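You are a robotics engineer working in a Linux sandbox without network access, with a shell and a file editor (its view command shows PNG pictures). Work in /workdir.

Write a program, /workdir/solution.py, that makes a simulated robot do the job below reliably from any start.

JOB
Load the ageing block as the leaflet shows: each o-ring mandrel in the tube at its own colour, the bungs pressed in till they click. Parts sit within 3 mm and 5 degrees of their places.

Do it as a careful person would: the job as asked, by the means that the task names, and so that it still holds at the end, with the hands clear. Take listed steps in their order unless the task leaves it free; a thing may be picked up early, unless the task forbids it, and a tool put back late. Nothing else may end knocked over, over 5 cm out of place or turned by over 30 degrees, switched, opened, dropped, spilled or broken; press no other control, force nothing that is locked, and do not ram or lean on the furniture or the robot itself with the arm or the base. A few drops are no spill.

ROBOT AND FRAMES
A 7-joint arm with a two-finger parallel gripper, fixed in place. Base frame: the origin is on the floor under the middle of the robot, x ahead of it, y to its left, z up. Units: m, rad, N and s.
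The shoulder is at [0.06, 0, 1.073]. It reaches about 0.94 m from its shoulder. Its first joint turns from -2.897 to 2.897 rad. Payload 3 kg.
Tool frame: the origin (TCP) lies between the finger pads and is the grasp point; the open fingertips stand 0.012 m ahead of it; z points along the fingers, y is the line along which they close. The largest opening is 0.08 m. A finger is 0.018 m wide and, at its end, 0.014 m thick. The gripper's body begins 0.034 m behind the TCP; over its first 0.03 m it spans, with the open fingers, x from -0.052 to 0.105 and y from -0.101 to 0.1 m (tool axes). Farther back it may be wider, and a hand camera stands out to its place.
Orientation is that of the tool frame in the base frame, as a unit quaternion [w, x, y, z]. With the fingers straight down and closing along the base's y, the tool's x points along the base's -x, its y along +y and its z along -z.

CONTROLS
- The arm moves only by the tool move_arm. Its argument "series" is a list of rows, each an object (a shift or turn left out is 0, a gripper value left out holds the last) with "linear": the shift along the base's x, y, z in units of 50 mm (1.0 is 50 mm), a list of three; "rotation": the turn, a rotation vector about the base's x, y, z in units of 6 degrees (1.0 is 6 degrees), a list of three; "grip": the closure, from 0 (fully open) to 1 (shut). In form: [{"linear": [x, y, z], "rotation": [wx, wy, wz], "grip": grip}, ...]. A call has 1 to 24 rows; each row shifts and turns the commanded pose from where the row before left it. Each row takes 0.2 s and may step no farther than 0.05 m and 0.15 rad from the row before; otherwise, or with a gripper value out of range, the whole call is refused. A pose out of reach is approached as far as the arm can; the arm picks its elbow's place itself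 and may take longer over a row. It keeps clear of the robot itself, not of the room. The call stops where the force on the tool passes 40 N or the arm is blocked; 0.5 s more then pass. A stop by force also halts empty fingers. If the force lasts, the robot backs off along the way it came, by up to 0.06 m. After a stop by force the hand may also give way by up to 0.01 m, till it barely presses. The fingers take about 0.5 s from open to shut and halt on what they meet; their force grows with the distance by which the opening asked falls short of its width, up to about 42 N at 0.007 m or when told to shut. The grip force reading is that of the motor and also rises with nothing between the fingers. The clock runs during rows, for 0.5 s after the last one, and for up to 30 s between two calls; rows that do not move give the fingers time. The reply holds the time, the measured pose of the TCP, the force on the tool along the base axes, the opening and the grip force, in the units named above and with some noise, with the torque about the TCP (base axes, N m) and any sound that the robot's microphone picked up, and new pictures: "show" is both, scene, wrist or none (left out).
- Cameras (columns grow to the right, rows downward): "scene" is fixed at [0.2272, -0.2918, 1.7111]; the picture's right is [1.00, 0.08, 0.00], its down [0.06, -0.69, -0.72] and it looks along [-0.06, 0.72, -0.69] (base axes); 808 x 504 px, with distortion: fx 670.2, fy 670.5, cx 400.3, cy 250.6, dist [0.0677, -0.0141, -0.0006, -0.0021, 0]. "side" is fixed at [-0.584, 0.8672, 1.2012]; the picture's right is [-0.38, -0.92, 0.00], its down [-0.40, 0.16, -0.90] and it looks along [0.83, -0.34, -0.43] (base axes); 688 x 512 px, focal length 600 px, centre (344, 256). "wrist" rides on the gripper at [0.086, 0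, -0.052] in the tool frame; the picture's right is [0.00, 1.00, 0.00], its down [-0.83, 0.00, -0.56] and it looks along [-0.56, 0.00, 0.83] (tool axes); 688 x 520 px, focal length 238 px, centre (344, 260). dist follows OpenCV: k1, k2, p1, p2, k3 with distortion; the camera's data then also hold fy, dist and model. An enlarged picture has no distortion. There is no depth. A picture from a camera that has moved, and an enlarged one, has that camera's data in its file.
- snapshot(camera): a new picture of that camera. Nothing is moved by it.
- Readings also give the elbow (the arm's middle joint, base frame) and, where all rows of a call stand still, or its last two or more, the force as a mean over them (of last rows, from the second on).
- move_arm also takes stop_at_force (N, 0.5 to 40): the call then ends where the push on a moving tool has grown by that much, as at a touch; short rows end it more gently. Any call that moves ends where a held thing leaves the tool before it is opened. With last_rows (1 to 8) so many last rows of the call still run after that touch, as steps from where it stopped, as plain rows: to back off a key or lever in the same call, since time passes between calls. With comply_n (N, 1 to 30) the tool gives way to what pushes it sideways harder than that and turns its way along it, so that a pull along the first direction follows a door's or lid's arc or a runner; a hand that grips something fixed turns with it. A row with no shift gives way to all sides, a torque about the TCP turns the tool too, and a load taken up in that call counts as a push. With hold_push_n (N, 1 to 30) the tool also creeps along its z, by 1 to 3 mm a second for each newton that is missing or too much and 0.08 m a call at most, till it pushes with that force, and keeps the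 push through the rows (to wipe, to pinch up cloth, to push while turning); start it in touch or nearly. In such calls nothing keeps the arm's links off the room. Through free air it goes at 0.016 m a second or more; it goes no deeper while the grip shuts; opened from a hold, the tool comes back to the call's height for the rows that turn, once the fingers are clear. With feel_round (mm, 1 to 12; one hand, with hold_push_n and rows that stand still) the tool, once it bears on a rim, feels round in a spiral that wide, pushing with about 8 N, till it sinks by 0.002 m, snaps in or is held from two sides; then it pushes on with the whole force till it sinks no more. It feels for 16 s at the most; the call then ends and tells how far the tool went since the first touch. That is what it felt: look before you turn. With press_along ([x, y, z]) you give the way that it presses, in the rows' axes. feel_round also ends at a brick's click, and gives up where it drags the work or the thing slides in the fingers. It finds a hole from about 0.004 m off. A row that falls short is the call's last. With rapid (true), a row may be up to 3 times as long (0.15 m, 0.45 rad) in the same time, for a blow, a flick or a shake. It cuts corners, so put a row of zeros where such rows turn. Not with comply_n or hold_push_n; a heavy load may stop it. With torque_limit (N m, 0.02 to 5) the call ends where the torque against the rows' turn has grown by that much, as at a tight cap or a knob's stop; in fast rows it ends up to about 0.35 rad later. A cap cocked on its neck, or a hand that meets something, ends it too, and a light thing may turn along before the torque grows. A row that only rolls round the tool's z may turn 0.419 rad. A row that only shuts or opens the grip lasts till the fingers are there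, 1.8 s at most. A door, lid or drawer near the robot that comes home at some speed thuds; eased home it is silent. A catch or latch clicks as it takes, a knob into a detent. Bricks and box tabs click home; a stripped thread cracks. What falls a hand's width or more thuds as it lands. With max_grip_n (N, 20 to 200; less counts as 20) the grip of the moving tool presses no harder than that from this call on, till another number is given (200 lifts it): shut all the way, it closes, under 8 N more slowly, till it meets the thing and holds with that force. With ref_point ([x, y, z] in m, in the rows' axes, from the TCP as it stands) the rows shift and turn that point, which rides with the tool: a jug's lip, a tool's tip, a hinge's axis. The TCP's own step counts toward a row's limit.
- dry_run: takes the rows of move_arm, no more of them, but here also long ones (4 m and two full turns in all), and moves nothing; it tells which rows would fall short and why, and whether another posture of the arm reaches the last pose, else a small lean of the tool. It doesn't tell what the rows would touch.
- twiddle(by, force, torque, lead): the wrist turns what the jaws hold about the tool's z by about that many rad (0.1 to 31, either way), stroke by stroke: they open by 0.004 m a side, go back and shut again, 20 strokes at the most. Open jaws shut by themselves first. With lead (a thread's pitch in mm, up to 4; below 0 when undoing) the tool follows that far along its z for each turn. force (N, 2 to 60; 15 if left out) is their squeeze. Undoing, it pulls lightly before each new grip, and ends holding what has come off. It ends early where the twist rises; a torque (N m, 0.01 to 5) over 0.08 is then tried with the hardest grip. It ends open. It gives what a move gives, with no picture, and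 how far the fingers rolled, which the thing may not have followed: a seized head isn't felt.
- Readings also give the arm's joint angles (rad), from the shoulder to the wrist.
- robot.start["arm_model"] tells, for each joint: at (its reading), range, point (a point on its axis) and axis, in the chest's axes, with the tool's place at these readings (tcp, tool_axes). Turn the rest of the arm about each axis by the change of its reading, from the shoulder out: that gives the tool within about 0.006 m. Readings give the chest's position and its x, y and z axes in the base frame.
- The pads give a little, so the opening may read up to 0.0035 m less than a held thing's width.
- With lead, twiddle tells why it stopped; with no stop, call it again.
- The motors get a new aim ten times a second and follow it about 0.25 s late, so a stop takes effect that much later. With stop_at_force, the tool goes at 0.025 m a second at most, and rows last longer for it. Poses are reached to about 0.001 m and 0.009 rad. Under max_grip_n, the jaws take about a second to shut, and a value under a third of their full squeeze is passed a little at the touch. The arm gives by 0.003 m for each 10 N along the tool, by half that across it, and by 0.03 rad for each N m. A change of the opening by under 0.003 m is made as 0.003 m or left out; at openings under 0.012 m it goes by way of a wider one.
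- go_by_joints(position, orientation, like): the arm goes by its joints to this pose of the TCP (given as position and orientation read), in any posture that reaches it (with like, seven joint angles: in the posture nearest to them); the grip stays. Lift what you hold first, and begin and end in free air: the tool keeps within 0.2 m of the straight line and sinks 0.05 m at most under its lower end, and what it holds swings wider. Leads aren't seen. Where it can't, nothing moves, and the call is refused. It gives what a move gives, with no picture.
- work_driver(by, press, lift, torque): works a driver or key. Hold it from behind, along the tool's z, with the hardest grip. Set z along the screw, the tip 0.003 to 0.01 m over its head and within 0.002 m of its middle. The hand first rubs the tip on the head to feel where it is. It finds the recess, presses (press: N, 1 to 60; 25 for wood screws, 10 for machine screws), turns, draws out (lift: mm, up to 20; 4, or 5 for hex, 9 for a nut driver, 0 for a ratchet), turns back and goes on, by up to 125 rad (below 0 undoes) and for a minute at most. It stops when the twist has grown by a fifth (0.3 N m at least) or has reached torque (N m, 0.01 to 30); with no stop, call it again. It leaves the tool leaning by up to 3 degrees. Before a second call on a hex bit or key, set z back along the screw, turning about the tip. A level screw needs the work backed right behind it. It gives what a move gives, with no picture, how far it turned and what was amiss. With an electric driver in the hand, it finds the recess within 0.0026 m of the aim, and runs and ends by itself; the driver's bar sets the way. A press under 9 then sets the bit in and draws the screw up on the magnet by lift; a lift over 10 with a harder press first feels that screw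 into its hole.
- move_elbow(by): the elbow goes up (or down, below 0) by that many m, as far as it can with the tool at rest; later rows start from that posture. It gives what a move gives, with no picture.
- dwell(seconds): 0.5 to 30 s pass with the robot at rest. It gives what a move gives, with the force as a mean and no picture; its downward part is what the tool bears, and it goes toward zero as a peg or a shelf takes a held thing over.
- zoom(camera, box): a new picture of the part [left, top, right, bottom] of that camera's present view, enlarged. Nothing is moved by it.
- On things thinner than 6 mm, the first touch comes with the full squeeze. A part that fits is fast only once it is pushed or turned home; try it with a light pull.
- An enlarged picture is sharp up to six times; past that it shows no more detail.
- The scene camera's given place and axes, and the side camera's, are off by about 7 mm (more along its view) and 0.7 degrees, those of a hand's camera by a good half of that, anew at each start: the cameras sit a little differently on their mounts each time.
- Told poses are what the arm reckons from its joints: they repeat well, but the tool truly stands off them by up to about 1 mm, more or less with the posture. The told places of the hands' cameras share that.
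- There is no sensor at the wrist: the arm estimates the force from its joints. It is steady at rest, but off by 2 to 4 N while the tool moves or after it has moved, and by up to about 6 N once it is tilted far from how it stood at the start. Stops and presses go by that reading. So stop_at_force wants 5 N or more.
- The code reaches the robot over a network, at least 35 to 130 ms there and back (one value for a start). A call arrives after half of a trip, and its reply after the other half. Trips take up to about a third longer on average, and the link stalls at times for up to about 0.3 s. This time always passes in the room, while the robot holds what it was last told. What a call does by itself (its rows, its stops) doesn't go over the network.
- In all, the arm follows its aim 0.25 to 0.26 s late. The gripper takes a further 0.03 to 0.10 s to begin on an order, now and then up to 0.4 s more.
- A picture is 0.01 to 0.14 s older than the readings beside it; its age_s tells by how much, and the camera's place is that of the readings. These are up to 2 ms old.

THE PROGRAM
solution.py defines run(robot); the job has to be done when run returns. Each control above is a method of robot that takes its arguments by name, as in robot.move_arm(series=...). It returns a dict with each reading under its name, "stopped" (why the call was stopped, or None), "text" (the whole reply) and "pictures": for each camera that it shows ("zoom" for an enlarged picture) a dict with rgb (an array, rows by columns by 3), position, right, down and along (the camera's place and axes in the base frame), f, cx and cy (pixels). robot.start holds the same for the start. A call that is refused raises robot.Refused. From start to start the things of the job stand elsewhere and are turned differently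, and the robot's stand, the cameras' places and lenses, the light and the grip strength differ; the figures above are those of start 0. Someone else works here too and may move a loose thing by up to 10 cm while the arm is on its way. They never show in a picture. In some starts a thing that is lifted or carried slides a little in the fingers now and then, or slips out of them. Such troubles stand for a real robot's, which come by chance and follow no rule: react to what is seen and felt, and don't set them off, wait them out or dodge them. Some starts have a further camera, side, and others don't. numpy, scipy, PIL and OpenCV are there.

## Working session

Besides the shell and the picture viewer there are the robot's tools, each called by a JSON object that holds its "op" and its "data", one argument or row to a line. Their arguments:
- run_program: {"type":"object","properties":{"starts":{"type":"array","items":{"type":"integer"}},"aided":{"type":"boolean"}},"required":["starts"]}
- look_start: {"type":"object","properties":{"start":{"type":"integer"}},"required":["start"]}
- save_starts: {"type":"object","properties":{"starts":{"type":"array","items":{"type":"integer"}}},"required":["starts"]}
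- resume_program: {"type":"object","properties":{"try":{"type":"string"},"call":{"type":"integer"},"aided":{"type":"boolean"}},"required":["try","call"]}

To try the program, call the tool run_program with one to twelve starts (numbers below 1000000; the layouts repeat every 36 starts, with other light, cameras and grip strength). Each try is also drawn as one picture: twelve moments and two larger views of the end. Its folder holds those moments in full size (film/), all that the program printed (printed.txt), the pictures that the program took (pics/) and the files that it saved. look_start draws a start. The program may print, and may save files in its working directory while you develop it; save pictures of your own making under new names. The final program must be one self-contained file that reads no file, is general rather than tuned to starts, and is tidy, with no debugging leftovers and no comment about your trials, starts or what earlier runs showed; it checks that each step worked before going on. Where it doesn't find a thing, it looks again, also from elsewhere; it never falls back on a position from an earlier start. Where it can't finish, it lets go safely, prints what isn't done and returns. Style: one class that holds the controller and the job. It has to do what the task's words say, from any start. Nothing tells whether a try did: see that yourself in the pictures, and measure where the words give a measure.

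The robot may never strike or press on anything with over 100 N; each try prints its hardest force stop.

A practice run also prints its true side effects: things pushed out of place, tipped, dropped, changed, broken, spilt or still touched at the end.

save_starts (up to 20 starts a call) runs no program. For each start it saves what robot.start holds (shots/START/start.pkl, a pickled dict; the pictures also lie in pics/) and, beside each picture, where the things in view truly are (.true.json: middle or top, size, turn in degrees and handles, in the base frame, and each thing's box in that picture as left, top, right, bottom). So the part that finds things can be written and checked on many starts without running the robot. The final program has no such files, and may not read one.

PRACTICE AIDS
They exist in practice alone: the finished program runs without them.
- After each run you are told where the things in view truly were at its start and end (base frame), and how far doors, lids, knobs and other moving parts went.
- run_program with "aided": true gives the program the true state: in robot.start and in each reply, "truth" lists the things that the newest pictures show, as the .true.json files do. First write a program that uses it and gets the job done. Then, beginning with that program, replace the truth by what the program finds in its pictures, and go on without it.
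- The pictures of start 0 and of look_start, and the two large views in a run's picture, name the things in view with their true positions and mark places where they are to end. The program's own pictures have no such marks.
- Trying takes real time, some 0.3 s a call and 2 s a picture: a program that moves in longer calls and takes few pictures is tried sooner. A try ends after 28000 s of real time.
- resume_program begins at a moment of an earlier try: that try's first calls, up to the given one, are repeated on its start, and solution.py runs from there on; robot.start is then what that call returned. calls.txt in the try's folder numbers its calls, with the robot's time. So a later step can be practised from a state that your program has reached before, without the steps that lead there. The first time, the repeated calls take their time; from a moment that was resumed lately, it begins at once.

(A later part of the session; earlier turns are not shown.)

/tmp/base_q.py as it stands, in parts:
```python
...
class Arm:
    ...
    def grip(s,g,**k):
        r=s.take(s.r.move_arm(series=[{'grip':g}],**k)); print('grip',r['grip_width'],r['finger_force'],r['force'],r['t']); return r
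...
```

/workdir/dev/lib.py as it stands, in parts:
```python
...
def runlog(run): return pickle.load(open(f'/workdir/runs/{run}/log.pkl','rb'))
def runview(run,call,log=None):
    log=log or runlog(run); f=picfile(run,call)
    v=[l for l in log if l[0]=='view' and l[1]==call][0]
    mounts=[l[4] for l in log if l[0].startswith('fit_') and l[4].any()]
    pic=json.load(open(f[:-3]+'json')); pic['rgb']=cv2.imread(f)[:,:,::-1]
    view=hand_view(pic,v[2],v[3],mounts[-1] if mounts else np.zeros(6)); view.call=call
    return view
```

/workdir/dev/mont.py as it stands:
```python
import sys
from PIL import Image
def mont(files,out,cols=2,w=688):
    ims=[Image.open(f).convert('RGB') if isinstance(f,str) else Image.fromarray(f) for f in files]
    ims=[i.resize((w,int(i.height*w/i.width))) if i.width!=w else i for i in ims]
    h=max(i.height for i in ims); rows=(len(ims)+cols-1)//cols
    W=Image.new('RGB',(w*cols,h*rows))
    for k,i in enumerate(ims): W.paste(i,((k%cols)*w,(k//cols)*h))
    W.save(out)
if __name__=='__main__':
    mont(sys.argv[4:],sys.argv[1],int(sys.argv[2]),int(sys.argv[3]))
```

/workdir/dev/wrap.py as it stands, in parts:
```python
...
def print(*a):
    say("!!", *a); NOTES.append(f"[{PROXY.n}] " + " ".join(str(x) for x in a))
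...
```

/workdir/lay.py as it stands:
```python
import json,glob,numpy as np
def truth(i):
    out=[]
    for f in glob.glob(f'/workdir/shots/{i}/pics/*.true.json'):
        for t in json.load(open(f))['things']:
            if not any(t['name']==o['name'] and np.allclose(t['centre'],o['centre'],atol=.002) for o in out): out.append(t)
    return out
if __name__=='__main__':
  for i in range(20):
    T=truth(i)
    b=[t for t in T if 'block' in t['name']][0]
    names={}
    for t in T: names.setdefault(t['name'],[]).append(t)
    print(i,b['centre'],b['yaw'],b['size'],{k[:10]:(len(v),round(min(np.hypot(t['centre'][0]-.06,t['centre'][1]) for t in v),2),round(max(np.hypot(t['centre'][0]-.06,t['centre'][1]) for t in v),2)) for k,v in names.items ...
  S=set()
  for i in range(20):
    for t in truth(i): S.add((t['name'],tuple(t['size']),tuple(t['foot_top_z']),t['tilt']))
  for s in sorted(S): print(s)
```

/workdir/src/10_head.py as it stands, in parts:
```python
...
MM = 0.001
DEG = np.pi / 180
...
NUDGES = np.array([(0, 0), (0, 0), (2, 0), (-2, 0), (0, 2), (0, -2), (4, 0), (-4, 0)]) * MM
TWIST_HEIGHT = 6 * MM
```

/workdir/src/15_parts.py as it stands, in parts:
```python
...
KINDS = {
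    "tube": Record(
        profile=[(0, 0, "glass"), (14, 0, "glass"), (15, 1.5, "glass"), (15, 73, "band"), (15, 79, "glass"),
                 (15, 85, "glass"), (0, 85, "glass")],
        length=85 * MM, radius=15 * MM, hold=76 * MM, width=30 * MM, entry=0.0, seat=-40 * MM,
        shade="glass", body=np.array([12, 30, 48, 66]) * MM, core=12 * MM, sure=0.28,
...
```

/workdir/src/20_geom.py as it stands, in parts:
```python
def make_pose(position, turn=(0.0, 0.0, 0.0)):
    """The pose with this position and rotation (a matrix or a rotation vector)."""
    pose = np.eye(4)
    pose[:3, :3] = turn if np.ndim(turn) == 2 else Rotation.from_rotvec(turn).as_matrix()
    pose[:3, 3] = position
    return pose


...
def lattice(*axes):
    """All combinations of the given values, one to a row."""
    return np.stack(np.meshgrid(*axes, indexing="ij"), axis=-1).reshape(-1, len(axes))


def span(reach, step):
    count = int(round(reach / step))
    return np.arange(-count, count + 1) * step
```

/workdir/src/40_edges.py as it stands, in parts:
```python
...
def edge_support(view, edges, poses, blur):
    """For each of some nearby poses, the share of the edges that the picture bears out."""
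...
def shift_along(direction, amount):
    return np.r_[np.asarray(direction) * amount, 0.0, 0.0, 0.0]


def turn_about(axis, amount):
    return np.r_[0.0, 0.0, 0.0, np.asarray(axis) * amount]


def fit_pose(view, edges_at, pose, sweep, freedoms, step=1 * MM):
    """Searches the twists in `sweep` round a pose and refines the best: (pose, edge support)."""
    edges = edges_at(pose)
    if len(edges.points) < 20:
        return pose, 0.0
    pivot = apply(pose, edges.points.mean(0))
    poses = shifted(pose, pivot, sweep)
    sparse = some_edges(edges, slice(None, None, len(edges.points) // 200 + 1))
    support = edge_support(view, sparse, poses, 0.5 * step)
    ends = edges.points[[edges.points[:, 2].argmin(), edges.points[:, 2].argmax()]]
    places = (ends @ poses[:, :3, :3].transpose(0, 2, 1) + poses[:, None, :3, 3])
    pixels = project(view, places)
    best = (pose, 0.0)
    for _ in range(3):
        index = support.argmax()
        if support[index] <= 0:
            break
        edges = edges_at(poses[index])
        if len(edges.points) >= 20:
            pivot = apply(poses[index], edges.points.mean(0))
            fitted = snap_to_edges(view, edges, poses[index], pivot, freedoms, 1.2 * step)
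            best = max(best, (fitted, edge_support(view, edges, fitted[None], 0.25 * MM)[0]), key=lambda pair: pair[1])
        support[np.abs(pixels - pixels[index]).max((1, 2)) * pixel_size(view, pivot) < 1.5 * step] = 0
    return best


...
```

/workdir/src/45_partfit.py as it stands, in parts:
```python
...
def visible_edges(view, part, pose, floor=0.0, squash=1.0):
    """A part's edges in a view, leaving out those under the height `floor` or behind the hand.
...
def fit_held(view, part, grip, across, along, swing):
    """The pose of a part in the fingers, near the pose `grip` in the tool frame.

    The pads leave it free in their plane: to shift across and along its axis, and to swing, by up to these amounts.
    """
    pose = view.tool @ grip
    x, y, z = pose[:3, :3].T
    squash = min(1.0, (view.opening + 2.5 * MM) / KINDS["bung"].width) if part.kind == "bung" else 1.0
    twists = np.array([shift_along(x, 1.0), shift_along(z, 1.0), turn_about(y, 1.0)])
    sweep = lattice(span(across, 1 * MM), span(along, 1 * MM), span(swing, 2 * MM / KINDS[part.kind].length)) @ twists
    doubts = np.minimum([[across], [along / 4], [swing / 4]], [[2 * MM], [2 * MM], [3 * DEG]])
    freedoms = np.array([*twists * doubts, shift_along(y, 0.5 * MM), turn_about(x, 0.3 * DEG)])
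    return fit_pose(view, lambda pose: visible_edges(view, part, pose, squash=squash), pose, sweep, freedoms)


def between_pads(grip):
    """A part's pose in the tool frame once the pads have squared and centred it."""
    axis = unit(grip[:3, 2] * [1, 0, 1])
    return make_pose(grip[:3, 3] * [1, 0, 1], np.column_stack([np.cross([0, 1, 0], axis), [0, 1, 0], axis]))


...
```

```bash
cd /workdir && cat > dev/t20.py <<'E'
from lib import *
runs=sorted(os.path.basename(r) for r in glob.glob('/workdir/runs/01[67]_*'))
for run in runs:
    log=runlog(run); seen=set(); g0=None; last=-99
    for l in log:
        if l[0]=='fit_held' and l[6][0].kind=='bung' and l[1] not in seen:
            seen.add(l[1])
            if l[1]-last>8: g0=l[6][1]
            last=l[1]
            v=runview(run,l[1],log); part=l[6][0]; out=[]
            w=v.opening
            for sq in (.7,.75,.8,.85,.9,.95,1):
                v.opening=w
                pose=v.tool@g0
                x,y,z=pose[:3,:3].T
                fr=np.array([shift_along(x,.7*MM),shift_along(z,.3*MM),shift_along(y,.5*MM),turn_about(x,.3*DEG),turn_about(y,.3*DEG)])
                p,s=fit_pose(v,lambda p:visible_edges(v,part,p,squash=sq),pose,np.zeros((1,6)),fr)
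                out.append(s)
            print(run,l[1],f"w {w*1e3:.1f} ({w/.033:.2f})",np.round(out,2))
E
python3 dev/t20.py
```

```text
016_start2 198 w 25.2 (0.76) [0.47 0.61 0.74 0.7  0.58 0.52 0.47]
016_start2 233 w 24.6 (0.75) [0.46 0.6  0.8  0.76 0.64 0.53 0.49]
016_start2 260 w 25.8 (0.78) [0.4  0.52 0.67 0.68 0.54 0.44 0.37]
016_start2 281 w 25.8 (0.78) [0.4  0.56 0.7  0.66 0.52 0.44 0.38]
016_start3 195 w 24.5 (0.74) [0.43 0.54 0.68 0.57 0.43 0.35 0.27]
016_start3 218 w 24.8 (0.75) [0.18 0.21 0.27 0.23 0.24 0.23 0.21]
016_start3 242 w 24.5 (0.74) [0.31 0.43 0.44 0.54 0.42 0.3  0.23]
016_start3 267 w 24.5 (0.74) [0.43 0.53 0.55 0.46 0.36 0.31 0.27]
016_start37 198 w 25.4 (0.77) [0.41 0.49 0.63 0.7  0.61 0.5  0.43]
016_start37 228 w 26.0 (0.79) [0.31 0.44 0.63 0.67 0.54 0.4  0.34]
016_start37 252 w 26.6 (0.81) [0.42 0.57 0.74 0.74 0.57 0.45 0.4 ]
016_start37 275 w 25.8 (0.78) [0.45 0.57 0.69 0.69 0.61 0.54 0.48]
016_start4 189 w 23.8 (0.72) [0.44 0.59 0.67 0.59 0.47 0.35 0.31]
016_start4 217 w 25.2 (0.76) [0.4  0.58 0.72 0.6  0.48 0.37 0.31]
016_start4 252 w 25.9 (0.78) [0.43 0.59 0.73 0.65 0.48 0.37 0.31]
016_start4 274 w 24.1 (0.73) [0.44 0.61 0.71 0.63 0.46 0.36 0.32]
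016_start5 193 w 25.7 (0.78) [0.41 0.52 0.68 0.69 0.57 0.49 0.41]
016_start5 218 w 26.8 (0.81) [0.4  0.49 0.68 0.67 0.54 0.45 0.41]
016_start5 243 w 26.8 (0.81) [0.4  0.52 0.66 0.69 0.57 0.48 0.42]
016_start5 269 w 26.3 (0.80) [0.45 0.55 0.7  0.74 0.56 0.48 0.4 ]
016_start6 189 w 25.5 (0.77) [0.43 0.58 0.71 0.54 0.43 0.34 0.3 ]
016_start6 215 w 25.5 (0.77) [0.4  0.5  0.65 0.53 0.46 0.38 0.3 ]
016_start6 241 w 23.5 (0.71) [0.41 0.55 0.64 0.54 0.43 0.35 0.3 ]
017_start0 223 w 24.5 (0.74) [0.48 0.64 0.73 0.72 0.6  0.48 0.4 ]
017_start0 225 w 29.3 (0.89) [0.26 0.3  0.35 0.41 0.53 0.64 0.73]
017_start0 254 w 24.5 (0.74) [0.46 0.62 0.73 0.67 0.53 0.43 0.36]
017_start0 256 w 29.5 (0.89) [0.26 0.31 0.36 0.42 0.54 0.66 0.74]
017_start0 284 w 26.3 (0.80) [0.42 0.59 0.72 0.66 0.52 0.42 0.36]
017_start0 286 w 31.7 (0.96) [0.23 0.26 0.3  0.37 0.51 0.65 0.74]
017_start0 314 w 26.1 (0.79) [0.48 0.64 0.76 0.68 0.53 0.45 0.39]
017_start0 316 w 31.7 (0.96) [0.32 0.36 0.39 0.47 0.58 0.72 0.71]
017_start3 214 w 25.7 (0.78) [0.46 0.51 0.66 0.6  0.5  0.44 0.38]
017_start3 216 w 31.0 (0.94) [0.25 0.28 0.34 0.41 0.52 0.62 0.68]
017_start3 315 w 24.5 (0.74) [0.39 0.46 0.55 0.58 0.49 0.45 0.38]
017_start3 317 w 29.5 (0.89) [0.28 0.31 0.37 0.42 0.5  0.6  0.73]
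017_start3 323 w 29.8 (0.90) [0.29 0.3  0.35 0.42 0.5  0.55 0.66]
017_start3 390 w 24.5 (0.74) [0.47 0.57 0.68 0.65 0.53 0.48 0.4 ]
017_start3 392 w 29.5 (0.89) [0.27 0.32 0.39 0.46 0.49 0.59 0.69]
017_start3 417 w 24.5 (0.74) [0.43 0.45 0.48 0.48 0.4  0.31 0.26]
017_start3 419 w 29.5 (0.89) [0.2  0.28 0.34 0.4  0.47 0.56 0.59]
017_start4 213 w 23.8 (0.72) [0.53 0.61 0.66 0.55 0.46 0.39 0.33]
017_start4 215 w 29.4 (0.89) [0.29 0.31 0.37 0.44 0.56 0.66 0.75]
017_start4 240 w 25.2 (0.76) [0.44 0.6  0.69 0.56 0.43 0.33 0.3 ]
017_start4 242 w 31.1 (0.94) [0.23 0.25 0.28 0.31 0.45 0.62 0.63]
017_start4 266 w 25.2 (0.76) [0.53 0.66 0.71 0.57 0.43 0.35 0.31]
017_start4 268 w 31.1 (0.94) [0.25 0.28 0.31 0.39 0.55 0.7  0.76]
017_start4 294 w 23.8 (0.72) [0.51 0.66 0.7  0.58 0.41 0.31 0.29]
017_start4 296 w 29.4 (0.89) [0.21 0.24 0.3  0.38 0.51 0.65 0.7 ]
017_start6 207 w 25.2 (0.76) [0.46 0.63 0.67 0.52 0.4  0.32 0.28]
017_start6 209 w 31.3 (0.95) [0.21 0.23 0.27 0.32 0.42 0.6  0.6 ]
017_start6 300 w 25.2 (0.76) [0.44 0.6  0.66 0.53 0.43 0.34 0.3 ]
017_start6 302 w 31.6 (0.96) [0.22 0.23 0.26 0.32 0.42 0.55 0.62]
017_start6 330 w 23.5 (0.71) [0.31 0.45 0.59 0.53 0.43 0.29 0.22]
017_start6 332 w 29.3 (0.89) [0.14 0.16 0.19 0.2  0.26 0.44 0.6 ]
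017_start6 359 w 24.6 (0.75) [0.45 0.61 0.66 0.51 0.38 0.31 0.26]
017_start6 361 w 31.0 (0.94) [0.2  0.22 0.26 0.33 0.45 0.59 0.69]
017_start7 246 w 25.4 (0.77) [0.53 0.67 0.78 0.66 0.51 0.41 0.36]
017_start7 248 w 31.1 (0.94) [0.28 0.3  0.35 0.42 0.55 0.69 0.76]
017_start7 278 w 25.4 (0.77) [0.5  0.67 0.74 0.64 0.5  0.39 0.35]
017_start7 280 w 31.0 (0.94) [0.25 0.29 0.33 0.44 0.54 0.67 0.69]
017_start8 202 w 26.3 (0.80) [0.41 0.5  0.66 0.75 0.62 0.49 0.43]
017_start8 204 w 30.7 (0.93) [0.31 0.34 0.38 0.43 0.54 0.67 0.74]
017_start8 233 w 26.3 (0.80) [0.35 0.46 0.6  0.69 0.58 0.47 0.38]
017_start8 235 w 30.7 (0.93) [0.25 0.27 0.3  0.36 0.49 0.62 0.67]
017_start8 263 w 26.3 (0.80) [0.35 0.45 0.58 0.66 0.58 0.46 0.38]
017_start8 265 w 30.7 (0.93) [0.26 0.3  0.32 0.39 0.5  0.62 0.7 ]
017_start8 309 w 27.4 (0.83) [0.35 0.48 0.64 0.7  0.61 0.48 0.39]
017_start8 311 w 31.8 (0.96) [0.27 0.3  0.33 0.4  0.54 0.68 0.71]
```

```bash
cd /workdir && python3 - <<'E'
import re
p='src/45_partfit.py'; s=open(p).read()
old=s[s.index('    squash = min(1.0, (view.opening + 2.5 * MM)'):s.index('def between_pads')]
new='''    twists = np.array([shift_along(x, 1.0), shift_along(z, 1.0), turn_about(y, 1.0)])
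    sweep = lattice(span(across, 1 * MM), span(along, 1 * MM), span(swing, 2 * MM / KINDS[part.kind].length)) @ twists
    doubts = np.minimum([[across], [along / 4], [swing / 4]], [[2 * MM], [2 * MM], [3 * DEG]])
    freedoms = np.array([*twists * doubts, shift_along(y, 0.5 * MM), turn_about(x, 0.3 * DEG)])
    return best_fit(fit_pose(view, functools.partial(visible_edges, view, part, squash=squash), pose, sweep, freedoms)
                    for squash in (1.0, BUNG_SQUASH)[: 1 + (part.kind == "bung")])


'''
s=s.replace(old,new)
open(p,'w').write(s)
p='src/40_edges.py'; s=open(p).read()
s=s.replace('''def fit_pose(view, edges_at''','''def best_fit(fits):
    """Of some pairs of a pose and its edge support, that with the most support."""
    return max(fits, key=lambda fit: fit[1])


def fit_pose(view, edges_at''')
s=s.replace('''best = max(best, (fitted, edge_support(view, edges, fitted[None], 0.25 * MM)[0]), key=lambda pair: pair[1])''','''best = best_fit([best, (fitted, edge_support(view, edges, fitted[None], 0.25 * MM)[0])])''')
open(p,'w').write(s)
p='src/10_head.py'; s=open(p).read()
s=s.replace('''TWIST_HEIGHT = 6 * MM
''','''TWIST_HEIGHT = 6 * MM

# The share of its width that a bung keeps where it gives in the grip.
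BUNG_SQUASH = 0.81
''')
open(p,'w').write(s)
E
cat > dev/t21.py <<'E'
from lib import *
import time
runs=sorted(os.path.basename(r) for r in glob.glob('/workdir/runs/017_*'))
kind=sys.argv[1]
for run in runs:
    log=runlog(run); seen=set(); g0=None; last=-99
    for l in log:
        if l[0]=='fit_held' and l[6][0].kind==kind and l[1] not in seen:
            seen.add(l[1])
            if l[1]-last>8: g0=l[6][1]
            last=l[1]
            v=runview(run,l[1],log); part=l[6][0]; out=[]; t=time.time()
            for dz in (0,-3,-7):
                g=make_pose([0,0,dz*MM])@g0
                for a in ((1.5*MM,.4*MM,1*DEG),(4*MM,4*MM,8*DEG),(14*MM,14*MM,28*DEG))[:2+(dz<-3)]:
                    p,s=fit_held(v,part,g,*a); d=(np.linalg.inv(v.tool)@p-g0)[:3,3]*1e3
                    out.append(f"{s:.2f}({d[0]:4.1f},{d[2]:4.1f})")
                out.append('|')
            print(run[4:],l[1],f"w{v.opening*1e3:.0f}",*out,round(time.time()-t,1))
E
python3 dev/t21.py bung
```

```text
start0 223 w24 0.74( 0.3, 0.0) 0.74(-0.3, 0.4) | 0.31( 2.1,-3.0) 0.74(-0.3, 0.4) | 0.17( 2.2,-7.0) 0.49( 3.1,-3.0) 0.74( 0.1, 0.1) | 0.6
start0 225 w29 0.73( 0.3, 0.0) 0.74(-0.8, 0.6) | 0.27( 2.0,-3.0) 0.74(-0.8, 0.6) | 0.13( 0.7,-7.0) 0.44( 3.0,-3.0) 0.73( 0.0, 0.2) | 0.5
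start0 254 w24 0.73( 0.1, 0.0) 0.74(-0.6, 0.5) | 0.33( 1.8,-3.0) 0.74(-0.6, 0.5) | 0.19( 2.1,-7.0) 0.43( 3.9,-2.9) 0.73(-0.2, 0.3) | 0.6
start0 256 w30 0.74( 0.1, 0.0) 0.73( 0.1, 0.0) | 0.29( 2.4,-3.0) 0.74(-0.9, 0.6) | 0.15( 0.6,-7.0) 0.46( 4.6,-2.5) 0.73(-0.2, 0.2) | 0.5
start0 284 w26 0.74(-0.2,-0.0) 0.74(-0.1,-0.2) | 0.35( 2.6,-3.0) 0.74(-0.1,-0.1) | 0.19( 2.2,-7.0) 0.53( 4.4,-2.5) 0.74( 0.0,-0.2) | 0.5
start0 286 w32 0.74( 0.2, 0.0) 0.76(-0.4, 0.4) | 0.33( 2.7,-3.0) 0.76(-0.4, 0.4) | 0.14(-1.4,-7.0) 0.43( 3.0,-3.0) 0.75(-0.1, 0.3) | 0.5
start0 314 w26 0.76(-0.6, 0.1) 0.75(-1.8, 0.8) | 0.37( 2.0,-3.4) 0.73(-2.2, 1.1) | 0.22(-2.0,-6.6) 0.48( 1.5,-3.7) 0.75(-1.7, 0.7) | 0.5
start0 316 w32 0.70( 0.2,-0.0) 0.73(-1.4, 1.1) | 0.32( 2.4,-3.5) 0.73(-1.6, 1.2) | 0.20( 2.0,-7.4) 0.44( 1.6,-3.7) 0.73(-1.5, 1.2) | 0.5
start3 214 w26 0.70(-0.0, 0.0) 0.64(-1.6, 0.9) | 0.26( 2.1,-3.0) 0.64(-1.6, 0.9) | 0.19( 2.2,-7.0) 0.33( 4.3,-2.9) 0.67(-1.0, 0.6) | 0.5
start3 216 w31 0.68( 0.2, 0.0) 0.52(-4.4, 2.6) | 0.21( 1.9,-3.0) 0.75(-1.5, 0.9) | 0.17( 0.8,-7.0) 0.40( 4.7,-2.6) 0.53(-4.3, 2.5) | 0.6
start3 315 w24 0.58( 0.5, 0.0) 0.53(-1.3, 1.0) | 0.16( 2.1,-3.0) 0.53(-1.3, 1.0) | 0.16( 1.9,-7.0) 0.33( 5.3,-2.9) 0.53(-11.4, 6.4) | 0.6
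start3 317 w30 0.74( 0.4,-0.0) 0.69(-1.2, 0.9) | 0.25( 2.3,-3.0) 0.69(-1.2, 0.9) | 0.15(-1.9,-7.0) 0.37( 4.3,-2.8) 0.71(-1.0, 0.7) | 0.5
start3 323 w30 0.67(-0.3, 0.0) 0.70(-0.1, 0.0) | 0.22( 1.5,-3.0) 0.70(-0.1, 0.0) | 0.14( 2.2,-7.0) 0.40( 3.9,-3.0) 0.71( 0.2,-0.1) | 0.5
start3 390 w24 0.71(-0.3,-0.0) 0.53(-3.3, 1.7) | 0.28( 2.1,-3.0) 0.62(-2.1, 1.0) | 0.17( 1.1,-7.0) 0.40( 4.5,-2.8) 0.56(-3.3, 1.6) | 0.6
start3 392 w30 0.68( 0.2, 0.0) 0.62(-1.5, 1.0) | 0.25( 2.1,-3.0) 0.62(-1.5, 1.0) | 0.17(-1.9,-7.0) 0.39( 4.0,-2.9) 0.64(-1.0, 0.7) | 0.5
start3 417 w24 0.69( 1.1, 0.0) 0.68(-1.5, 1.7) | 0.20( 2.1,-3.0) 0.73( 0.1, 0.9) | 0.17( 2.0,-7.0) 0.33( 5.8,-2.6) 0.73(-0.4, 1.2) | 0.6
start3 419 w30 0.60( 1.0, 0.0) 0.52(-3.5, 2.8) | 0.21( 2.1,-3.0) 0.71(-0.0, 0.9) | 0.19(-0.9,-7.0) 0.39( 5.9,-2.7) 0.55(-3.3, 2.6) | 0.5
start4 213 w24 0.66(-0.5,-0.0) 0.65(-2.0, 0.8) | 0.33( 2.5,-3.0) 0.65(-2.0, 0.8) | 0.17( 1.1,-7.0) 0.44( 2.9,-2.9) 0.65(-1.9, 0.7) | 0.5
start4 215 w29 0.74(-0.4,-0.0) 0.61(-3.4, 1.6) | 0.31( 2.7,-3.0) 0.72(-1.7, 0.7) | 0.18( 0.3,-7.0) 0.46( 4.2,-2.7) 0.73(-1.3, 0.5) | 0.5
start4 240 w25 0.67( 0.3, 0.0) 0.68(-2.0, 1.4) | 0.35( 2.1,-3.0) 0.68(-0.8, 0.8) | 0.18( 2.3,-7.0) 0.40( 4.5,-2.5) 0.68(-1.5, 1.1) | 0.6
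start4 242 w31 0.63( 0.3, 0.0) 0.65(-0.9, 0.8) | 0.29( 2.1,-3.0) 0.65(-0.9, 0.8) | 0.16(-2.0,-7.0) 0.35( 1.3,-3.5) 0.64(-1.4, 1.0) | 0.6
start4 266 w25 0.69(-0.1, 0.0) 0.69(-2.9, 1.5) | 0.34( 2.3,-3.0) 0.72(-1.4, 0.8) | 0.18( 2.2,-7.0) 0.42( 4.5,-2.6) 0.70(-2.6, 1.4) | 0.6
start4 268 w31 0.76(-0.0, 0.0) 0.77(-0.9, 0.5) | 0.32( 2.5,-3.0) 0.77(-0.9, 0.5) | 0.16( 1.9,-7.0) 0.46( 2.9,-3.0) 0.77(-0.4, 0.3) | 0.6
start4 294 w24 0.72(-0.9, 0.0) 0.72(-0.7,-0.0) | 0.41( 2.5,-3.0) 0.72(-0.7,-0.0) | 0.18( 0.9,-7.0) 0.46( 2.5,-3.0) 0.72(-0.6,-0.1) | 0.5
start4 296 w29 0.72(-1.0, 0.0) 0.71(-0.4,-0.2) | 0.42( 2.5,-3.0) 0.71(-0.4,-0.2) | 0.14( 1.1,-7.0) 0.43( 4.0,-3.0) 0.71(-0.0,-0.4) | 0.6
start6 207 w25 0.65( 0.1, 0.0) 0.66(-2.9, 1.5) | 0.32( 2.0,-3.0) 0.66(-0.1, 0.1) | 0.14( 2.0,-7.0) 0.40( 1.4,-3.5) 0.67(-2.7, 1.4) | 0.6
start6 209 w31 0.60( 0.3, 0.0) 0.57(-2.5, 1.4) | 0.32( 2.3,-3.0) 0.65(-1.3, 0.8) | 0.15( 0.7,-7.0) 0.39( 3.4,-3.0) 0.62(-1.9, 1.1) | 0.6
start6 300 w25 0.63(-0.1, 0.0) 0.64(-0.0,-0.0) | 0.34( 2.0,-3.0) 0.64(-0.0,-0.0) | 0.16(-1.0,-7.0) 0.39( 1.2,-3.6) 0.64( 0.0,-0.0) | 0.6
start6 302 w32 0.63(-0.3,-0.0) 0.64(-1.6, 0.6) | 0.33( 2.4,-3.0) 0.64(-1.6, 0.6) | 0.17(-1.1,-7.0) 0.37( 4.3,-2.6) 0.65(-1.4, 0.5) | 0.5
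start6 330 w24 0.62( 1.1,-0.0) 0.64(-0.1, 0.6) | 0.23( 2.5,-3.0) 0.64(-0.1, 0.6) | 0.13( 2.1,-7.0) 0.39( 2.7,-3.5) 0.64( 0.1, 0.5) | 0.6
start6 332 w29 0.62( 1.2,-0.0) 0.65( 0.3, 0.5) | 0.21( 2.7,-3.0) 0.65( 0.3, 0.5) | 0.13( 0.9,-7.0) 0.39( 2.5,-3.5) 0.64( 0.6, 0.3) | 0.6
start6 359 w25 0.65(-0.7, 0.0) 0.65(-2.3, 0.8) | 0.33( 2.2,-3.0) 0.65(-2.3, 0.8) | 0.19(-1.8,-7.0) 0.41( 2.9,-3.0) 0.66(-2.1, 0.7) | 0.6
start6 361 w31 0.70(-1.0,-0.0) 0.70(-1.0,-0.1) | 0.36( 2.6,-3.0) 0.70(-1.0,-0.1) | 0.16( 2.1,-7.0) 0.42( 2.5,-2.9) 0.70(-0.8,-0.2) | 0.6
start7 246 w25 0.77(-0.0, 0.0) 0.72(-2.7, 1.6) | 0.38( 2.4,-3.0) 0.78(-0.6, 0.5) | 0.24( 2.1,-7.0) 0.51( 2.8,-3.0) 0.78(-0.4, 0.3) | 0.5
start7 248 w31 0.76( 0.0, 0.0) 0.78(-0.7, 0.5) | 0.33( 2.6,-3.0) 0.78(-0.7, 0.5) | 0.19( 0.8,-7.0) 0.45( 2.9,-3.1) 0.77(-0.3, 0.3) | 0.6
start7 278 w25 0.72( 0.2, 0.0) 0.73(-2.1, 1.4) | 0.37( 2.6,-3.0) 0.74(-0.5, 0.6) | 0.23( 2.1,-7.0) 0.51( 3.0,-3.0) 0.74(-0.9, 0.8) | 0.5
start7 280 w31 0.69( 0.5, 0.0) 0.71(-1.9, 1.5) | 0.27( 2.0,-3.0) 0.74(-0.7, 0.8) | 0.16(-1.6,-7.0) 0.42( 3.3,-3.0) 0.73(-1.3, 1.1) | 0.6
start8 202 w26 0.73( 0.7,-0.2) 0.74( 1.1,-0.4) | 0.28( 2.8,-3.6) 0.74( 1.0,-0.3) | 0.25(-1.2,-6.7) 0.47( 3.0,-3.9) 0.74( 1.0,-0.3) | 0.5
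start8 204 w31 0.72( 0.5,-0.1) 0.72(-1.1, 1.0) | 0.30( 2.5,-3.5) 0.72(-0.9, 0.9) | 0.17( 2.1,-7.4) 0.42( 6.9,-5.0) 0.73(-0.6, 0.7) | 0.6
start8 233 w26 0.63( 0.3,-0.0) 0.59(-0.7, 0.6) | 0.22( 1.8,-3.0) 0.59(-0.7, 0.6) | 0.19(-2.2,-7.0) 0.56( 4.4,-2.2) 0.62( 0.1, 0.1) | 0.5
start8 235 w31 0.67( 0.3, 0.0) 0.71(-1.0, 0.7) | 0.29( 2.6,-3.0) 0.71(-1.0, 0.7) | 0.17( 1.6,-7.0) 0.40( 3.0,-3.0) 0.70(-0.3, 0.4) | 0.6
start8 263 w26 0.61( 0.4,-0.0) 0.57(-0.8, 0.6) | 0.32( 2.1,-3.0) 0.57(-0.8, 0.6) | 0.19(-2.1,-7.0) 0.55( 4.3,-2.3) 0.64( 2.2,-1.0) | 0.5
start8 265 w31 0.69( 0.3, 0.0) 0.71(-0.9, 0.7) | 0.28( 2.1,-3.0) 0.71(-0.9, 0.7) | 0.16(-1.8,-7.0) 0.44( 3.0,-3.0) 0.71(-0.3, 0.4) | 0.6
start8 309 w27 0.68( 0.2,-0.0) 0.69( 0.4,-0.2) | 0.31( 1.9,-3.0) 0.69( 0.4,-0.2) | 0.29(-1.1,-7.0) 0.61( 4.4,-2.3) 0.68( 0.2,-0.3) | 0.5
start8 311 w32 0.71(-0.1,-0.0) 0.73(-1.2, 0.5) | 0.31( 2.4,-3.0) 0.73(-1.2, 0.5) | 0.16( 2.3,-7.0) 0.42( 4.5,-2.6) 0.72(-1.1, 0.4) | 0.5
```

```bash
cd /workdir && (python3 dev/t21.py tube | awk 'NR%3==0'; python3 dev/t21.py mandrel | awk 'NR%3==1' ) > /tmp/a.txt & cd /workdir && python3 dev/t21.py pipe | awk 'NR%2==0' > /tmp/b.txt; wait; cat /tmp/a.txt /tmp/b.txt
```

```text
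start0 70 w30 0.54(-0.1, 0.0) 0.54(-0.2,-0.2) | 0.22(-1.8,-2.6) 0.54(-0.4,-0.1) | 0.27(-0.5,-6.8) 0.32(-3.4,-2.8) 0.54(-0.5,-0.1) | 0.7
start0 93 w30 0.48(-0.8, 0.2) 0.50(-0.6,-0.3) | 0.24( 1.0,-3.3) 0.50( 0.4,-0.9) | 0.26(-0.4,-6.9) 0.33(-3.2,-2.6) 0.50(-0.7,-0.3) | 0.7
start0 120 w30 0.43(-2.0, 0.4) 0.44(-2.0, 0.2) | 0.26( 0.5,-3.2) 0.45(-1.9, 0.2) | 0.24(-0.7,-6.8) 0.33(-3.5,-2.5) 0.46( 0.2,-0.9) | 0.7
start3 63 w30 0.43(-0.9,-0.0) 0.46(-0.9,-0.2) | 0.28( 0.9,-3.1) 0.46(-0.9,-0.2) | 0.23(-0.2,-7.1) 0.30(-2.8,-3.3) 0.41(-2.8, 0.5) | 0.7
start3 87 w29 0.47(-2.0,-0.0) 0.51( 0.2,-0.1) | 0.25( 1.0,-3.1) 0.51( 0.2,-0.1) | 0.22( 0.6,-7.1) 0.29( 1.7,-3.1) 0.51( 0.2,-0.2) | 0.7
start4 39 w30 0.54( 0.4,-0.0) 0.53(-0.5, 0.1) | 0.26( 0.8,-3.1) 0.53(-0.5, 0.1) | 0.26( 0.9,-7.1) 0.34(-2.0,-3.3) 0.53(-0.8, 0.1) | 0.7
start4 61 w29 0.50( 0.2,-0.0) 0.50( 0.5,-0.1) | 0.21( 0.4,-3.1) 0.50( 0.5,-0.1) | 0.24( 0.7,-7.1) 0.31(-2.0,-3.3) 0.50( 0.5,-0.1) | 0.7
start4 103 w29 0.45(-0.3,-0.0) 0.45( 0.1,-0.1) | 0.21( 0.3,-3.1) 0.45( 0.1,-0.1) | 0.25( 0.1,-7.1) 0.28(-2.2,-3.4) 0.45( 0.1,-0.2) | 0.7
start6 39 w30 0.53(-0.2,-0.0) 0.54( 0.1,-0.1) | 0.27( 0.4,-3.1) 0.54( 0.1,-0.1) | 0.30( 0.1,-7.1) 0.36(-2.3,-3.4) 0.54( 0.1,-0.1) | 0.7
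start6 78 w30 0.44(-0.1,-0.0) 0.44( 0.2,-0.1) | 0.21( 0.7,-3.1) 0.43( 0.6,-0.8) | 0.27( 0.6,-7.1) 0.30(-3.4,-3.5) 0.44( 0.2,-0.1) | 0.7
start6 101 w30 0.49(-0.1,-0.0) 0.51( 0.1,-0.3) | 0.20(-2.3,-3.0) 0.51( 0.1,-0.3) | 0.23( 1.9,-6.9) 0.32(-2.6,-3.2) 0.49( 0.1,-0.7) | 0.7
start7 60 w29 0.49(-2.3,-0.1) 0.51(-1.5,-0.1) | 0.30( 1.1,-3.1) 0.51(-1.4,-0.1) | 0.27(-0.3,-7.1) 0.34(-3.0,-3.2) 0.51(-1.2,-0.1) | 0.6
start7 82 w30 0.51( 0.1,-0.0) 0.51( 0.0,-0.2) | 0.23( 1.4,-3.3) 0.51(-0.1,-0.1) | 0.22( 0.2,-7.0) 0.33(-3.3,-2.6) 0.51(-0.1,-0.1) | 0.7
start8 37 w30 0.58( 0.1,-0.0) 0.57(-0.6, 0.1) | 0.32(-2.8,-2.4) 0.56(-0.7, 0.2) | 0.29(-3.1,-6.4) 0.42(-3.5,-2.7) 0.56(-0.8, 0.2) | 0.7
start8 59 w29 0.50(-1.0,-0.0) 0.52(-0.7,-0.2) | 0.32( 0.7,-3.1) 0.52(-0.7,-0.2) | 0.28( 0.1,-7.0) 0.36(-3.1,-3.2) 0.52(-0.6,-0.2) | 0.7
start8 99 w30 0.44( 0.1,-0.0) 0.44(-1.5, 0.9) | 0.26(-3.4,-1.6) 0.45(-0.0, 0.1) | 0.21(-1.7,-6.3) 0.31(-4.5,-1.2) 0.45(-1.2, 0.8) | 0.9
start0 138 w13 0.68(-0.1,-0.0) 0.69(-0.4, 0.0) | 0.57( 2.3,-3.0) 0.69(-0.3, 0.1) | 0.46(-2.7,-7.1) 0.61( 1.5,-3.2) 0.69(-0.4, 0.3) | 0.7
start0 163 w13 0.73(-0.5, 0.0) 0.70( 0.4,-2.0) | 0.62( 2.0,-3.0) 0.73(-0.2, 0.1) | 0.44(-3.0,-7.2) 0.67( 0.9,-3.2) 0.71( 0.3,-0.5) | 0.6
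start0 201 w13 0.60(-0.0, 0.0) 0.60(-0.2, 0.2) | 0.48( 2.3,-3.0) 0.60(-0.2, 0.2) | 0.42(-2.7,-7.1) 0.49( 1.6,-3.2) 0.58(-0.9, 1.7) | 0.6
start3 130 w13 0.69( 1.3, 0.1) 0.74( 0.3, 1.2) | 0.58( 1.9,-3.2) 0.74( 0.3, 1.2) | 0.47(-2.4,-7.2) 0.59( 1.9,-3.1) 0.75( 0.3, 1.1) | 0.6
start3 169 w13 0.73( 0.0, 0.1) 0.76(-0.7, 0.1) | 0.65( 0.7,-3.2) 0.76(-0.7, 0.1) | 0.44(-3.5,-7.1) 0.67( 0.5,-3.0) 0.76(-0.7, 0.1) | 0.5
start3 192 w13 0.52( 0.7, 0.1) 0.55(-0.3, 1.1) | 0.49( 2.2,-3.0) 0.55(-0.3, 1.1) | 0.39(-2.7,-7.2) 0.49( 1.9,-2.8) 0.55(-0.3, 1.1) | 0.8
start4 143 w13 0.73(-0.0, 0.0) 0.72( 0.4,-0.6) | 0.63( 1.7,-3.1) 0.74(-0.4, 0.9) | 0.44(-2.8,-7.1) 0.66( 1.7,-3.1) 0.71(-0.2, 0.9) | 0.8
start4 165 w13 0.73(-0.0, 0.0) 0.74(-0.4, 0.9) | 0.63( 2.4,-3.0) 0.74(-0.3, 1.0) | 0.46(-2.6,-7.1) 0.64( 1.6,-3.0) 0.74(-0.3, 0.9) | 0.8
start6 120 w13 0.69(-0.5,-0.0) 0.68( 0.2,-0.9) | 0.61( 1.2,-3.1) 0.70(-0.2,-0.1) | 0.45(-3.1,-7.2) 0.62( 1.3,-3.3) 0.70(-0.1,-0.2) | 0.7
start6 143 w13 0.70(-0.5,-0.2) 0.74( 0.6,-0.9) | 0.50( 1.1,-3.2) 0.76( 0.1, 0.7) | 0.43(-2.3,-7.2) 0.64( 2.3,-2.8) 0.75( 0.5,-0.5) | 0.7
start6 185 w13 0.70(-0.6, 0.0) 0.69(-0.2,-0.9) | 0.60( 1.1,-3.1) 0.70(-0.2,-0.9) | 0.39(-3.2,-7.2) 0.63( 1.0,-3.3) 0.71(-0.4,-0.5) | 0.7
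start7 122 w13 0.70(-0.3, 0.0) 0.71( 0.2,-1.0) | 0.60( 2.4,-3.0) 0.72( 0.2,-1.1) | 0.47(-2.9,-7.1) 0.64( 1.2,-3.2) 0.72( 0.0,-0.5) | 0.8
start7 163 w13 0.72(-0.3, 0.0) 0.73(-0.5, 0.8) | 0.64( 1.3,-3.2) 0.73(-0.5, 0.8) | 0.46(-3.0,-7.1) 0.64( 1.2,-3.2) 0.73(-0.4, 0.7) | 0.8
start7 187 w13 0.63( 0.0, 0.0) 0.63(-0.1, 0.1) | 0.52( 2.4,-3.0) 0.63(-0.1, 0.1) | 0.42(-2.8,-7.1) 0.56( 1.5,-3.1) 0.63(-0.1, 0.2) | 0.8
start8 139 w13 0.70( 0.0, 0.0) 0.70(-0.5, 0.9) | 0.61( 2.4,-3.0) 0.72(-0.1, 1.0) | 0.46(-2.8,-7.1) 0.64( 1.5,-3.1) 0.71(-0.2, 0.2) | 0.9
start8 161 w13 0.68(-0.1, 0.0) 0.67(-0.8, 2.0) | 0.59( 2.3,-3.0) 0.68(-0.6, 1.0) | 0.44(-2.8,-7.1) 0.62( 1.6,-2.8) 0.68(-0.5, 0.9) | 0.8
start0 361 w8 0.77( 0.5, 0.0) 0.78( 0.1, 1.0) | 0.45( 3.2,-3.0) 0.78( 0.1, 1.0) | 0.33(-3.6,-7.0) 0.60( 1.7,-3.1) 0.76(-0.4, 1.8) | 0.5
start0 382 w8 0.80(-0.3,-0.0) 0.80(-0.8, 1.0) | 0.49( 0.9,-3.1) 0.76( 0.4,-0.9) | 0.37( 0.7,-7.1) 0.66( 1.6,-3.2) 0.80(-0.4, 0.7) | 0.5
start0 404 w8 0.75( 0.9, 0.0) 0.71(-0.4, 0.9) | 0.43( 3.6,-3.0) 0.75( 0.9, 0.8) | 0.34(-3.2,-7.1) 0.56( 0.3,-3.3) 0.71(-0.3, 0.9) | 0.5
start0 474 w8 0.73(-0.6, 0.0) 0.74(-0.8, 1.0) | 0.43( 0.8,-3.1) 0.74(-0.8, 1.0) | 0.33(-3.4,-7.1) 0.59( 1.0,-3.1) 0.74(-0.7, 0.9) | 0.5
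start3 557 w8 0.77( 0.1, 0.0) 0.71(-1.4, 3.1) | 0.43( 3.2,-3.0) 0.77(-0.0, 1.1) | 0.28( 0.6,-7.1) 0.51( 3.1,-2.8) 0.73(-1.2, 2.4) | 0.5
start3 579 w8 0.72( 1.1, 0.0) 0.72(-1.8, 2.1) | 0.47( 3.1,-3.0) 0.73(-1.1, 1.1) | 0.34( 0.2,-7.0) 0.54( 2.3,-3.0) 0.66(-0.8, 3.7) | 0.5
start3 602 w8 0.62( 0.9, 0.0) 0.63(-0.3, 3.0) | 0.37( 3.3,-3.0) 0.69( 0.4, 1.2) | 0.23( 1.2,-7.0) 0.44( 2.9,-2.9) 0.63(-0.5, 3.1) | 0.5
start4 325 w8 0.74( 1.3, 0.0) 0.74( 1.0, 0.1) | 0.45( 1.4,-3.1) 0.74( 1.0, 0.1) | 0.36( 2.4,-7.0) 0.62( 2.9,-3.0) 0.74( 1.0, 0.1) | 0.5
start4 345 w8 0.74(-0.1,-0.0) 0.75( 0.7,-0.1) | 0.49( 3.6,-3.0) 0.75( 0.7,-0.1) | 0.37( 0.6,-7.0) 0.65( 1.9,-3.2) 0.70(-0.6, 1.8) | 0.5
start4 366 w8 0.69( 2.4,-0.5) 0.70( 1.8,-0.3) | 0.40( 0.6,-3.2) 0.68( 2.9, 0.2) | 0.37( 2.8,-7.6) 0.50(-0.8,-3.2) 0.71( 1.2, 0.0) | 0.6
start4 387 w8 0.69( 1.2,-0.3) 0.70( 1.7, 0.6) | 0.37( 0.6,-3.2) 0.69( 1.6, 0.7) | 0.33( 2.1,-7.4) 0.51( 4.2,-3.5) 0.69( 1.6, 0.7) | 0.6
start6 393 w8 0.72( 1.5, 0.0) 0.75( 1.1,-0.1) | 0.54( 3.7,-3.0) 0.75( 1.1,-0.1) | 0.41( 1.3,-7.0) 0.56(-0.1,-3.4) 0.67( 0.2, 2.0) | 0.5
start6 418 w8 0.76( 1.0, 0.0) 0.73( 0.2, 0.9) | 0.52( 3.5,-3.0) 0.73( 0.2, 0.9) | 0.41( 1.0,-7.0) 0.62( 2.1,-3.1) 0.74( 0.1, 0.8) | 0.5
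start6 438 w8 0.75( 0.6, 0.0) 0.74(-1.4,-1.0) | 0.53( 3.1,-3.0) 0.78( 0.1, 0.0) | 0.41(-0.6,-7.0) 0.62( 1.6,-3.2) 0.74(-1.4,-0.7) | 0.5
start6 459 w8 0.75(-0.4,-0.0) 0.76( 0.6,-0.2) | 0.51( 3.3,-3.0) 0.76( 0.6,-0.0) | 0.38(-0.0,-7.0) 0.59(-0.4,-3.4) 0.76( 0.7,-0.2) | 0.5
start7 665 w8 0.72( 1.3, 0.0) 0.72(-0.8, 1.8) | 0.45( 1.1,-3.1) 0.76(-0.5, 0.9) | 0.32( 1.7,-7.0) 0.69( 2.3,-3.0) 0.77(-0.4, 0.8) | 0.5
start7 685 w8 0.77(-0.2,-0.0) 0.76( 0.6,-0.2) | 0.50( 3.4,-3.0) 0.76( 0.6,-0.2) | 0.32( 0.7,-7.1) 0.65( 1.9,-3.2) 0.75( 0.7,-0.2) | 0.5
start8 341 w8 0.74( 1.6,-0.3) 0.76( 0.7,-0.1) | 0.55( 3.8,-3.8) 0.74( 0.4, 0.0) | 0.35( 0.6,-7.2) 0.60( 1.4,-3.4) 0.76(-0.1, 0.2) | 0.6
start8 362 w8 0.79( 0.4,-0.0) 0.76(-0.3, 1.0) | 0.52( 3.6,-3.0) 0.76(-0.3, 1.0) | 0.36( 1.9,-7.0) 0.62(-0.6,-3.3) 0.80( 0.0, 0.4) | 0.5
start8 383 w8 0.78(-0.0,-0.0) 0.77( 0.4,-0.2) | 0.50( 3.4,-3.0) 0.77( 0.4,-0.1) | 0.33( 0.7,-7.0) 0.63( 1.9,-3.1) 0.76( 0.5,-0.2) | 0.5
start8 403 w8 0.80( 0.0,-0.0) 0.78( 0.4,-0.1) | 0.50( 3.4,-3.0) 0.78( 0.4,-0.1) | 0.34( 0.7,-7.1) 0.64( 1.8,-3.1) 0.78( 0.5,-0.2) | 0.5
```

```bash
cd /workdir && grep -h "left the tool" runs/01*/texts.txt | cut -c1-420; grep -l "left the tool" runs/01*/texts.txt; grep -B6 -A25 "slipped" runs/017_start7/detail.txt | head -70 | cut -c1-200; cat runs/017_start7/printed.txt | tail -20 | cut -c1-300
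```

```text
#209 move_arm {'series': 19} stopped=stopped in row 6: the held thing left the tool; the commanded pose is now the measured one | t=309.1 | position=[0.24, 0.4841, 0.8608] | force=[0.5, -0.5, 1.0] | grip_width=0.0 | finger_force=32.1 | joint angles=[1.127, 0.264, 0.082, 2.346, -0.03, 0.529, 0.012] | stopped in row 6=the held thing left the tool; the commanded pose is now the measured one
runs/017_start7/texts.txt
   not seated mandrel 3
   mandrel#198 0.41 dfoot [-1.7 -1.4  1.9] dtop [-1.8 -1.4  1.9]
bung 0 tilt 0 call 199 t 296.2: at [240. 485. 730.] turn 0 lean 0 plan s 0.3
   bung#202 0.82 dfoot [ 0.4 -0.9 -0.1] dtop [ 0.4 -0.9 -0.1]
   bung#206 0.74 dfoot [0.1 0.3 0. ] dtop [0.1 0.3 0. ]
   STOP 209 stopped in row 6: the held thing left the tool; the commanded pose is now the measured one
!! red station: the bung slipped out of the fingers
   bung#211 0.17 dfoot [-1.3 -2.7 -8.3] dtop [-1.3 -2.7 -8.3]
   not seated bung 0
   bung#213 0.14 dfoot [ 1.6 -2.6 -8.6] dtop [ 1.6 -2.6 -8.6]
   not seated bung 0
   bung#215 0.18 dfoot [-2.2 -0.1 -8.8] dtop [-2.2 -0.1 -8.8]
   not seated bung 0
   block#229 0.91 d [-0.2 -0.1  0. ]
bench ['rack', 'stand'] bun:0.90 bun:0.87 bun:0.86 bun:0.59 pip:0.71 pip:0.65 pip:0.61 pip:0.60 call 233
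bung 0 tilt 0 call 234 t 357.9: at [ 45. 557. 730.] turn -2 lean 0 plan s 2.6
   bung#237 0.89 dfoot [0.5 0.2 0. ] dtop [0.5 0.2 0. ]
   bung#241 0.83 dfoot [0.3 0.1 0. ] dtop [0.3 0.1 0. ]
   block#245 0.98 d [0.4 0.1 0. ]
   held#246 0.67 dfoot [-0.1  0.   0. ] dtop [-0.1  0.   0. ]
   held#246 0.69 dfoot [-4.4 -0.2  2.6] dtop [-4.  -0.2  2.6]
   held#246 0.70 dfoot [-4.3 -0.2  2.5] dtop [-3.9 -0.2  2.5]
   tube#246 0.49 dfoot [-0.1 -0.6  0. ] dtop [-0.1 -0.6  0. ]
   held#248 0.76 dfoot [ 0.1 -0.2  0. ] dtop [ 0.1 -0.2  0. ]
   held#248 0.78 dfoot [-0.7 -0.2  0.5] dtop [-0.7 -0.2  0.5]
   in: turn 18 foot-seat [ 1.  -0.7  6.5] w 0.0317
   heard snap call 260
   pushed: foot z -1.9 turn 98 snapped True Fmax 20.0
   bung#264 0.85 dfoot [-0.2  0.3 -0.2] dtop [-0.2  0.4 -0.2]
bung 1 tilt 0 call 265 t 399.8: at [120. 527. 730.] turn -4 lean 0 plan s 0.3
   bung#268 0.88 dfoot [ 0.2  0.3 -0.1] dtop [ 0.2  0.3 -0.1]
   bung#273 0.79 dfoot [ 0.4  0.  -0. ] dtop [ 0.4  0.  -0. ]
--
   bung#683 0.89 dfoot [ 0.1 -0.3 -0. ] dtop [ 0.1 -0.3 -0. ]
   held#685 0.75 dfoot [ 0.1  0.1 -0. ] dtop [ 0.1  0.1 -0. ]
   held#685 0.75 dfoot [ 0.1  0.1 -0.1] dtop [ 0.2  0.1 -0.1]
   in: turn -8 foot-seat [ 0.2 -0.8 -0.4] w 0.0079
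   pipe#692 0.85 dfoot [ 0.5  0.5 -1.8] dtop [ 0.5  0.5 -1.8]
[192] green station: the mandrel isn't seen in its place
[209] red station: the bung slipped out of the fingers
[301] blue station: the bung isn't where it was
[329] blue station: the bung isn't where it was
[358] blue station: the bung isn't where it was
[386] blue station: the bung isn't where it was
[415] blue station: the bung isn't where it was
[445] blue station: the bung isn't where it was
[473] blue station: the bung isn't where it was
[477] green station: the bung isn't where it was
[506] green station: the bung isn't where it was
[536] green station: the bung isn't where it was
[564] green station: the bung isn't where it was
[593] green station: the bung isn't where it was
[622] green station: the bung isn't where it was
[650] green station: the bung isn't where it was
[358] blue station: the bung isn't where it was
[386] blue station: the bung isn't where it was
[415] blue station: the bung isn't where it was
[445] blue station: the bung isn't where it was
[473] blue station: the bung isn't where it was
[477] green station: the bung isn't where it was
[506] green station: the bung isn't where it was
[536] green station: the bung isn't where it was
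[564] green station: the bung isn't where it was
[593] green station: the bung isn't where it was
[622] green station: the bung isn't where it was
[650] green station: the bung isn't where it was
loaded 12 clicked 2 calls 694 real 1099
```

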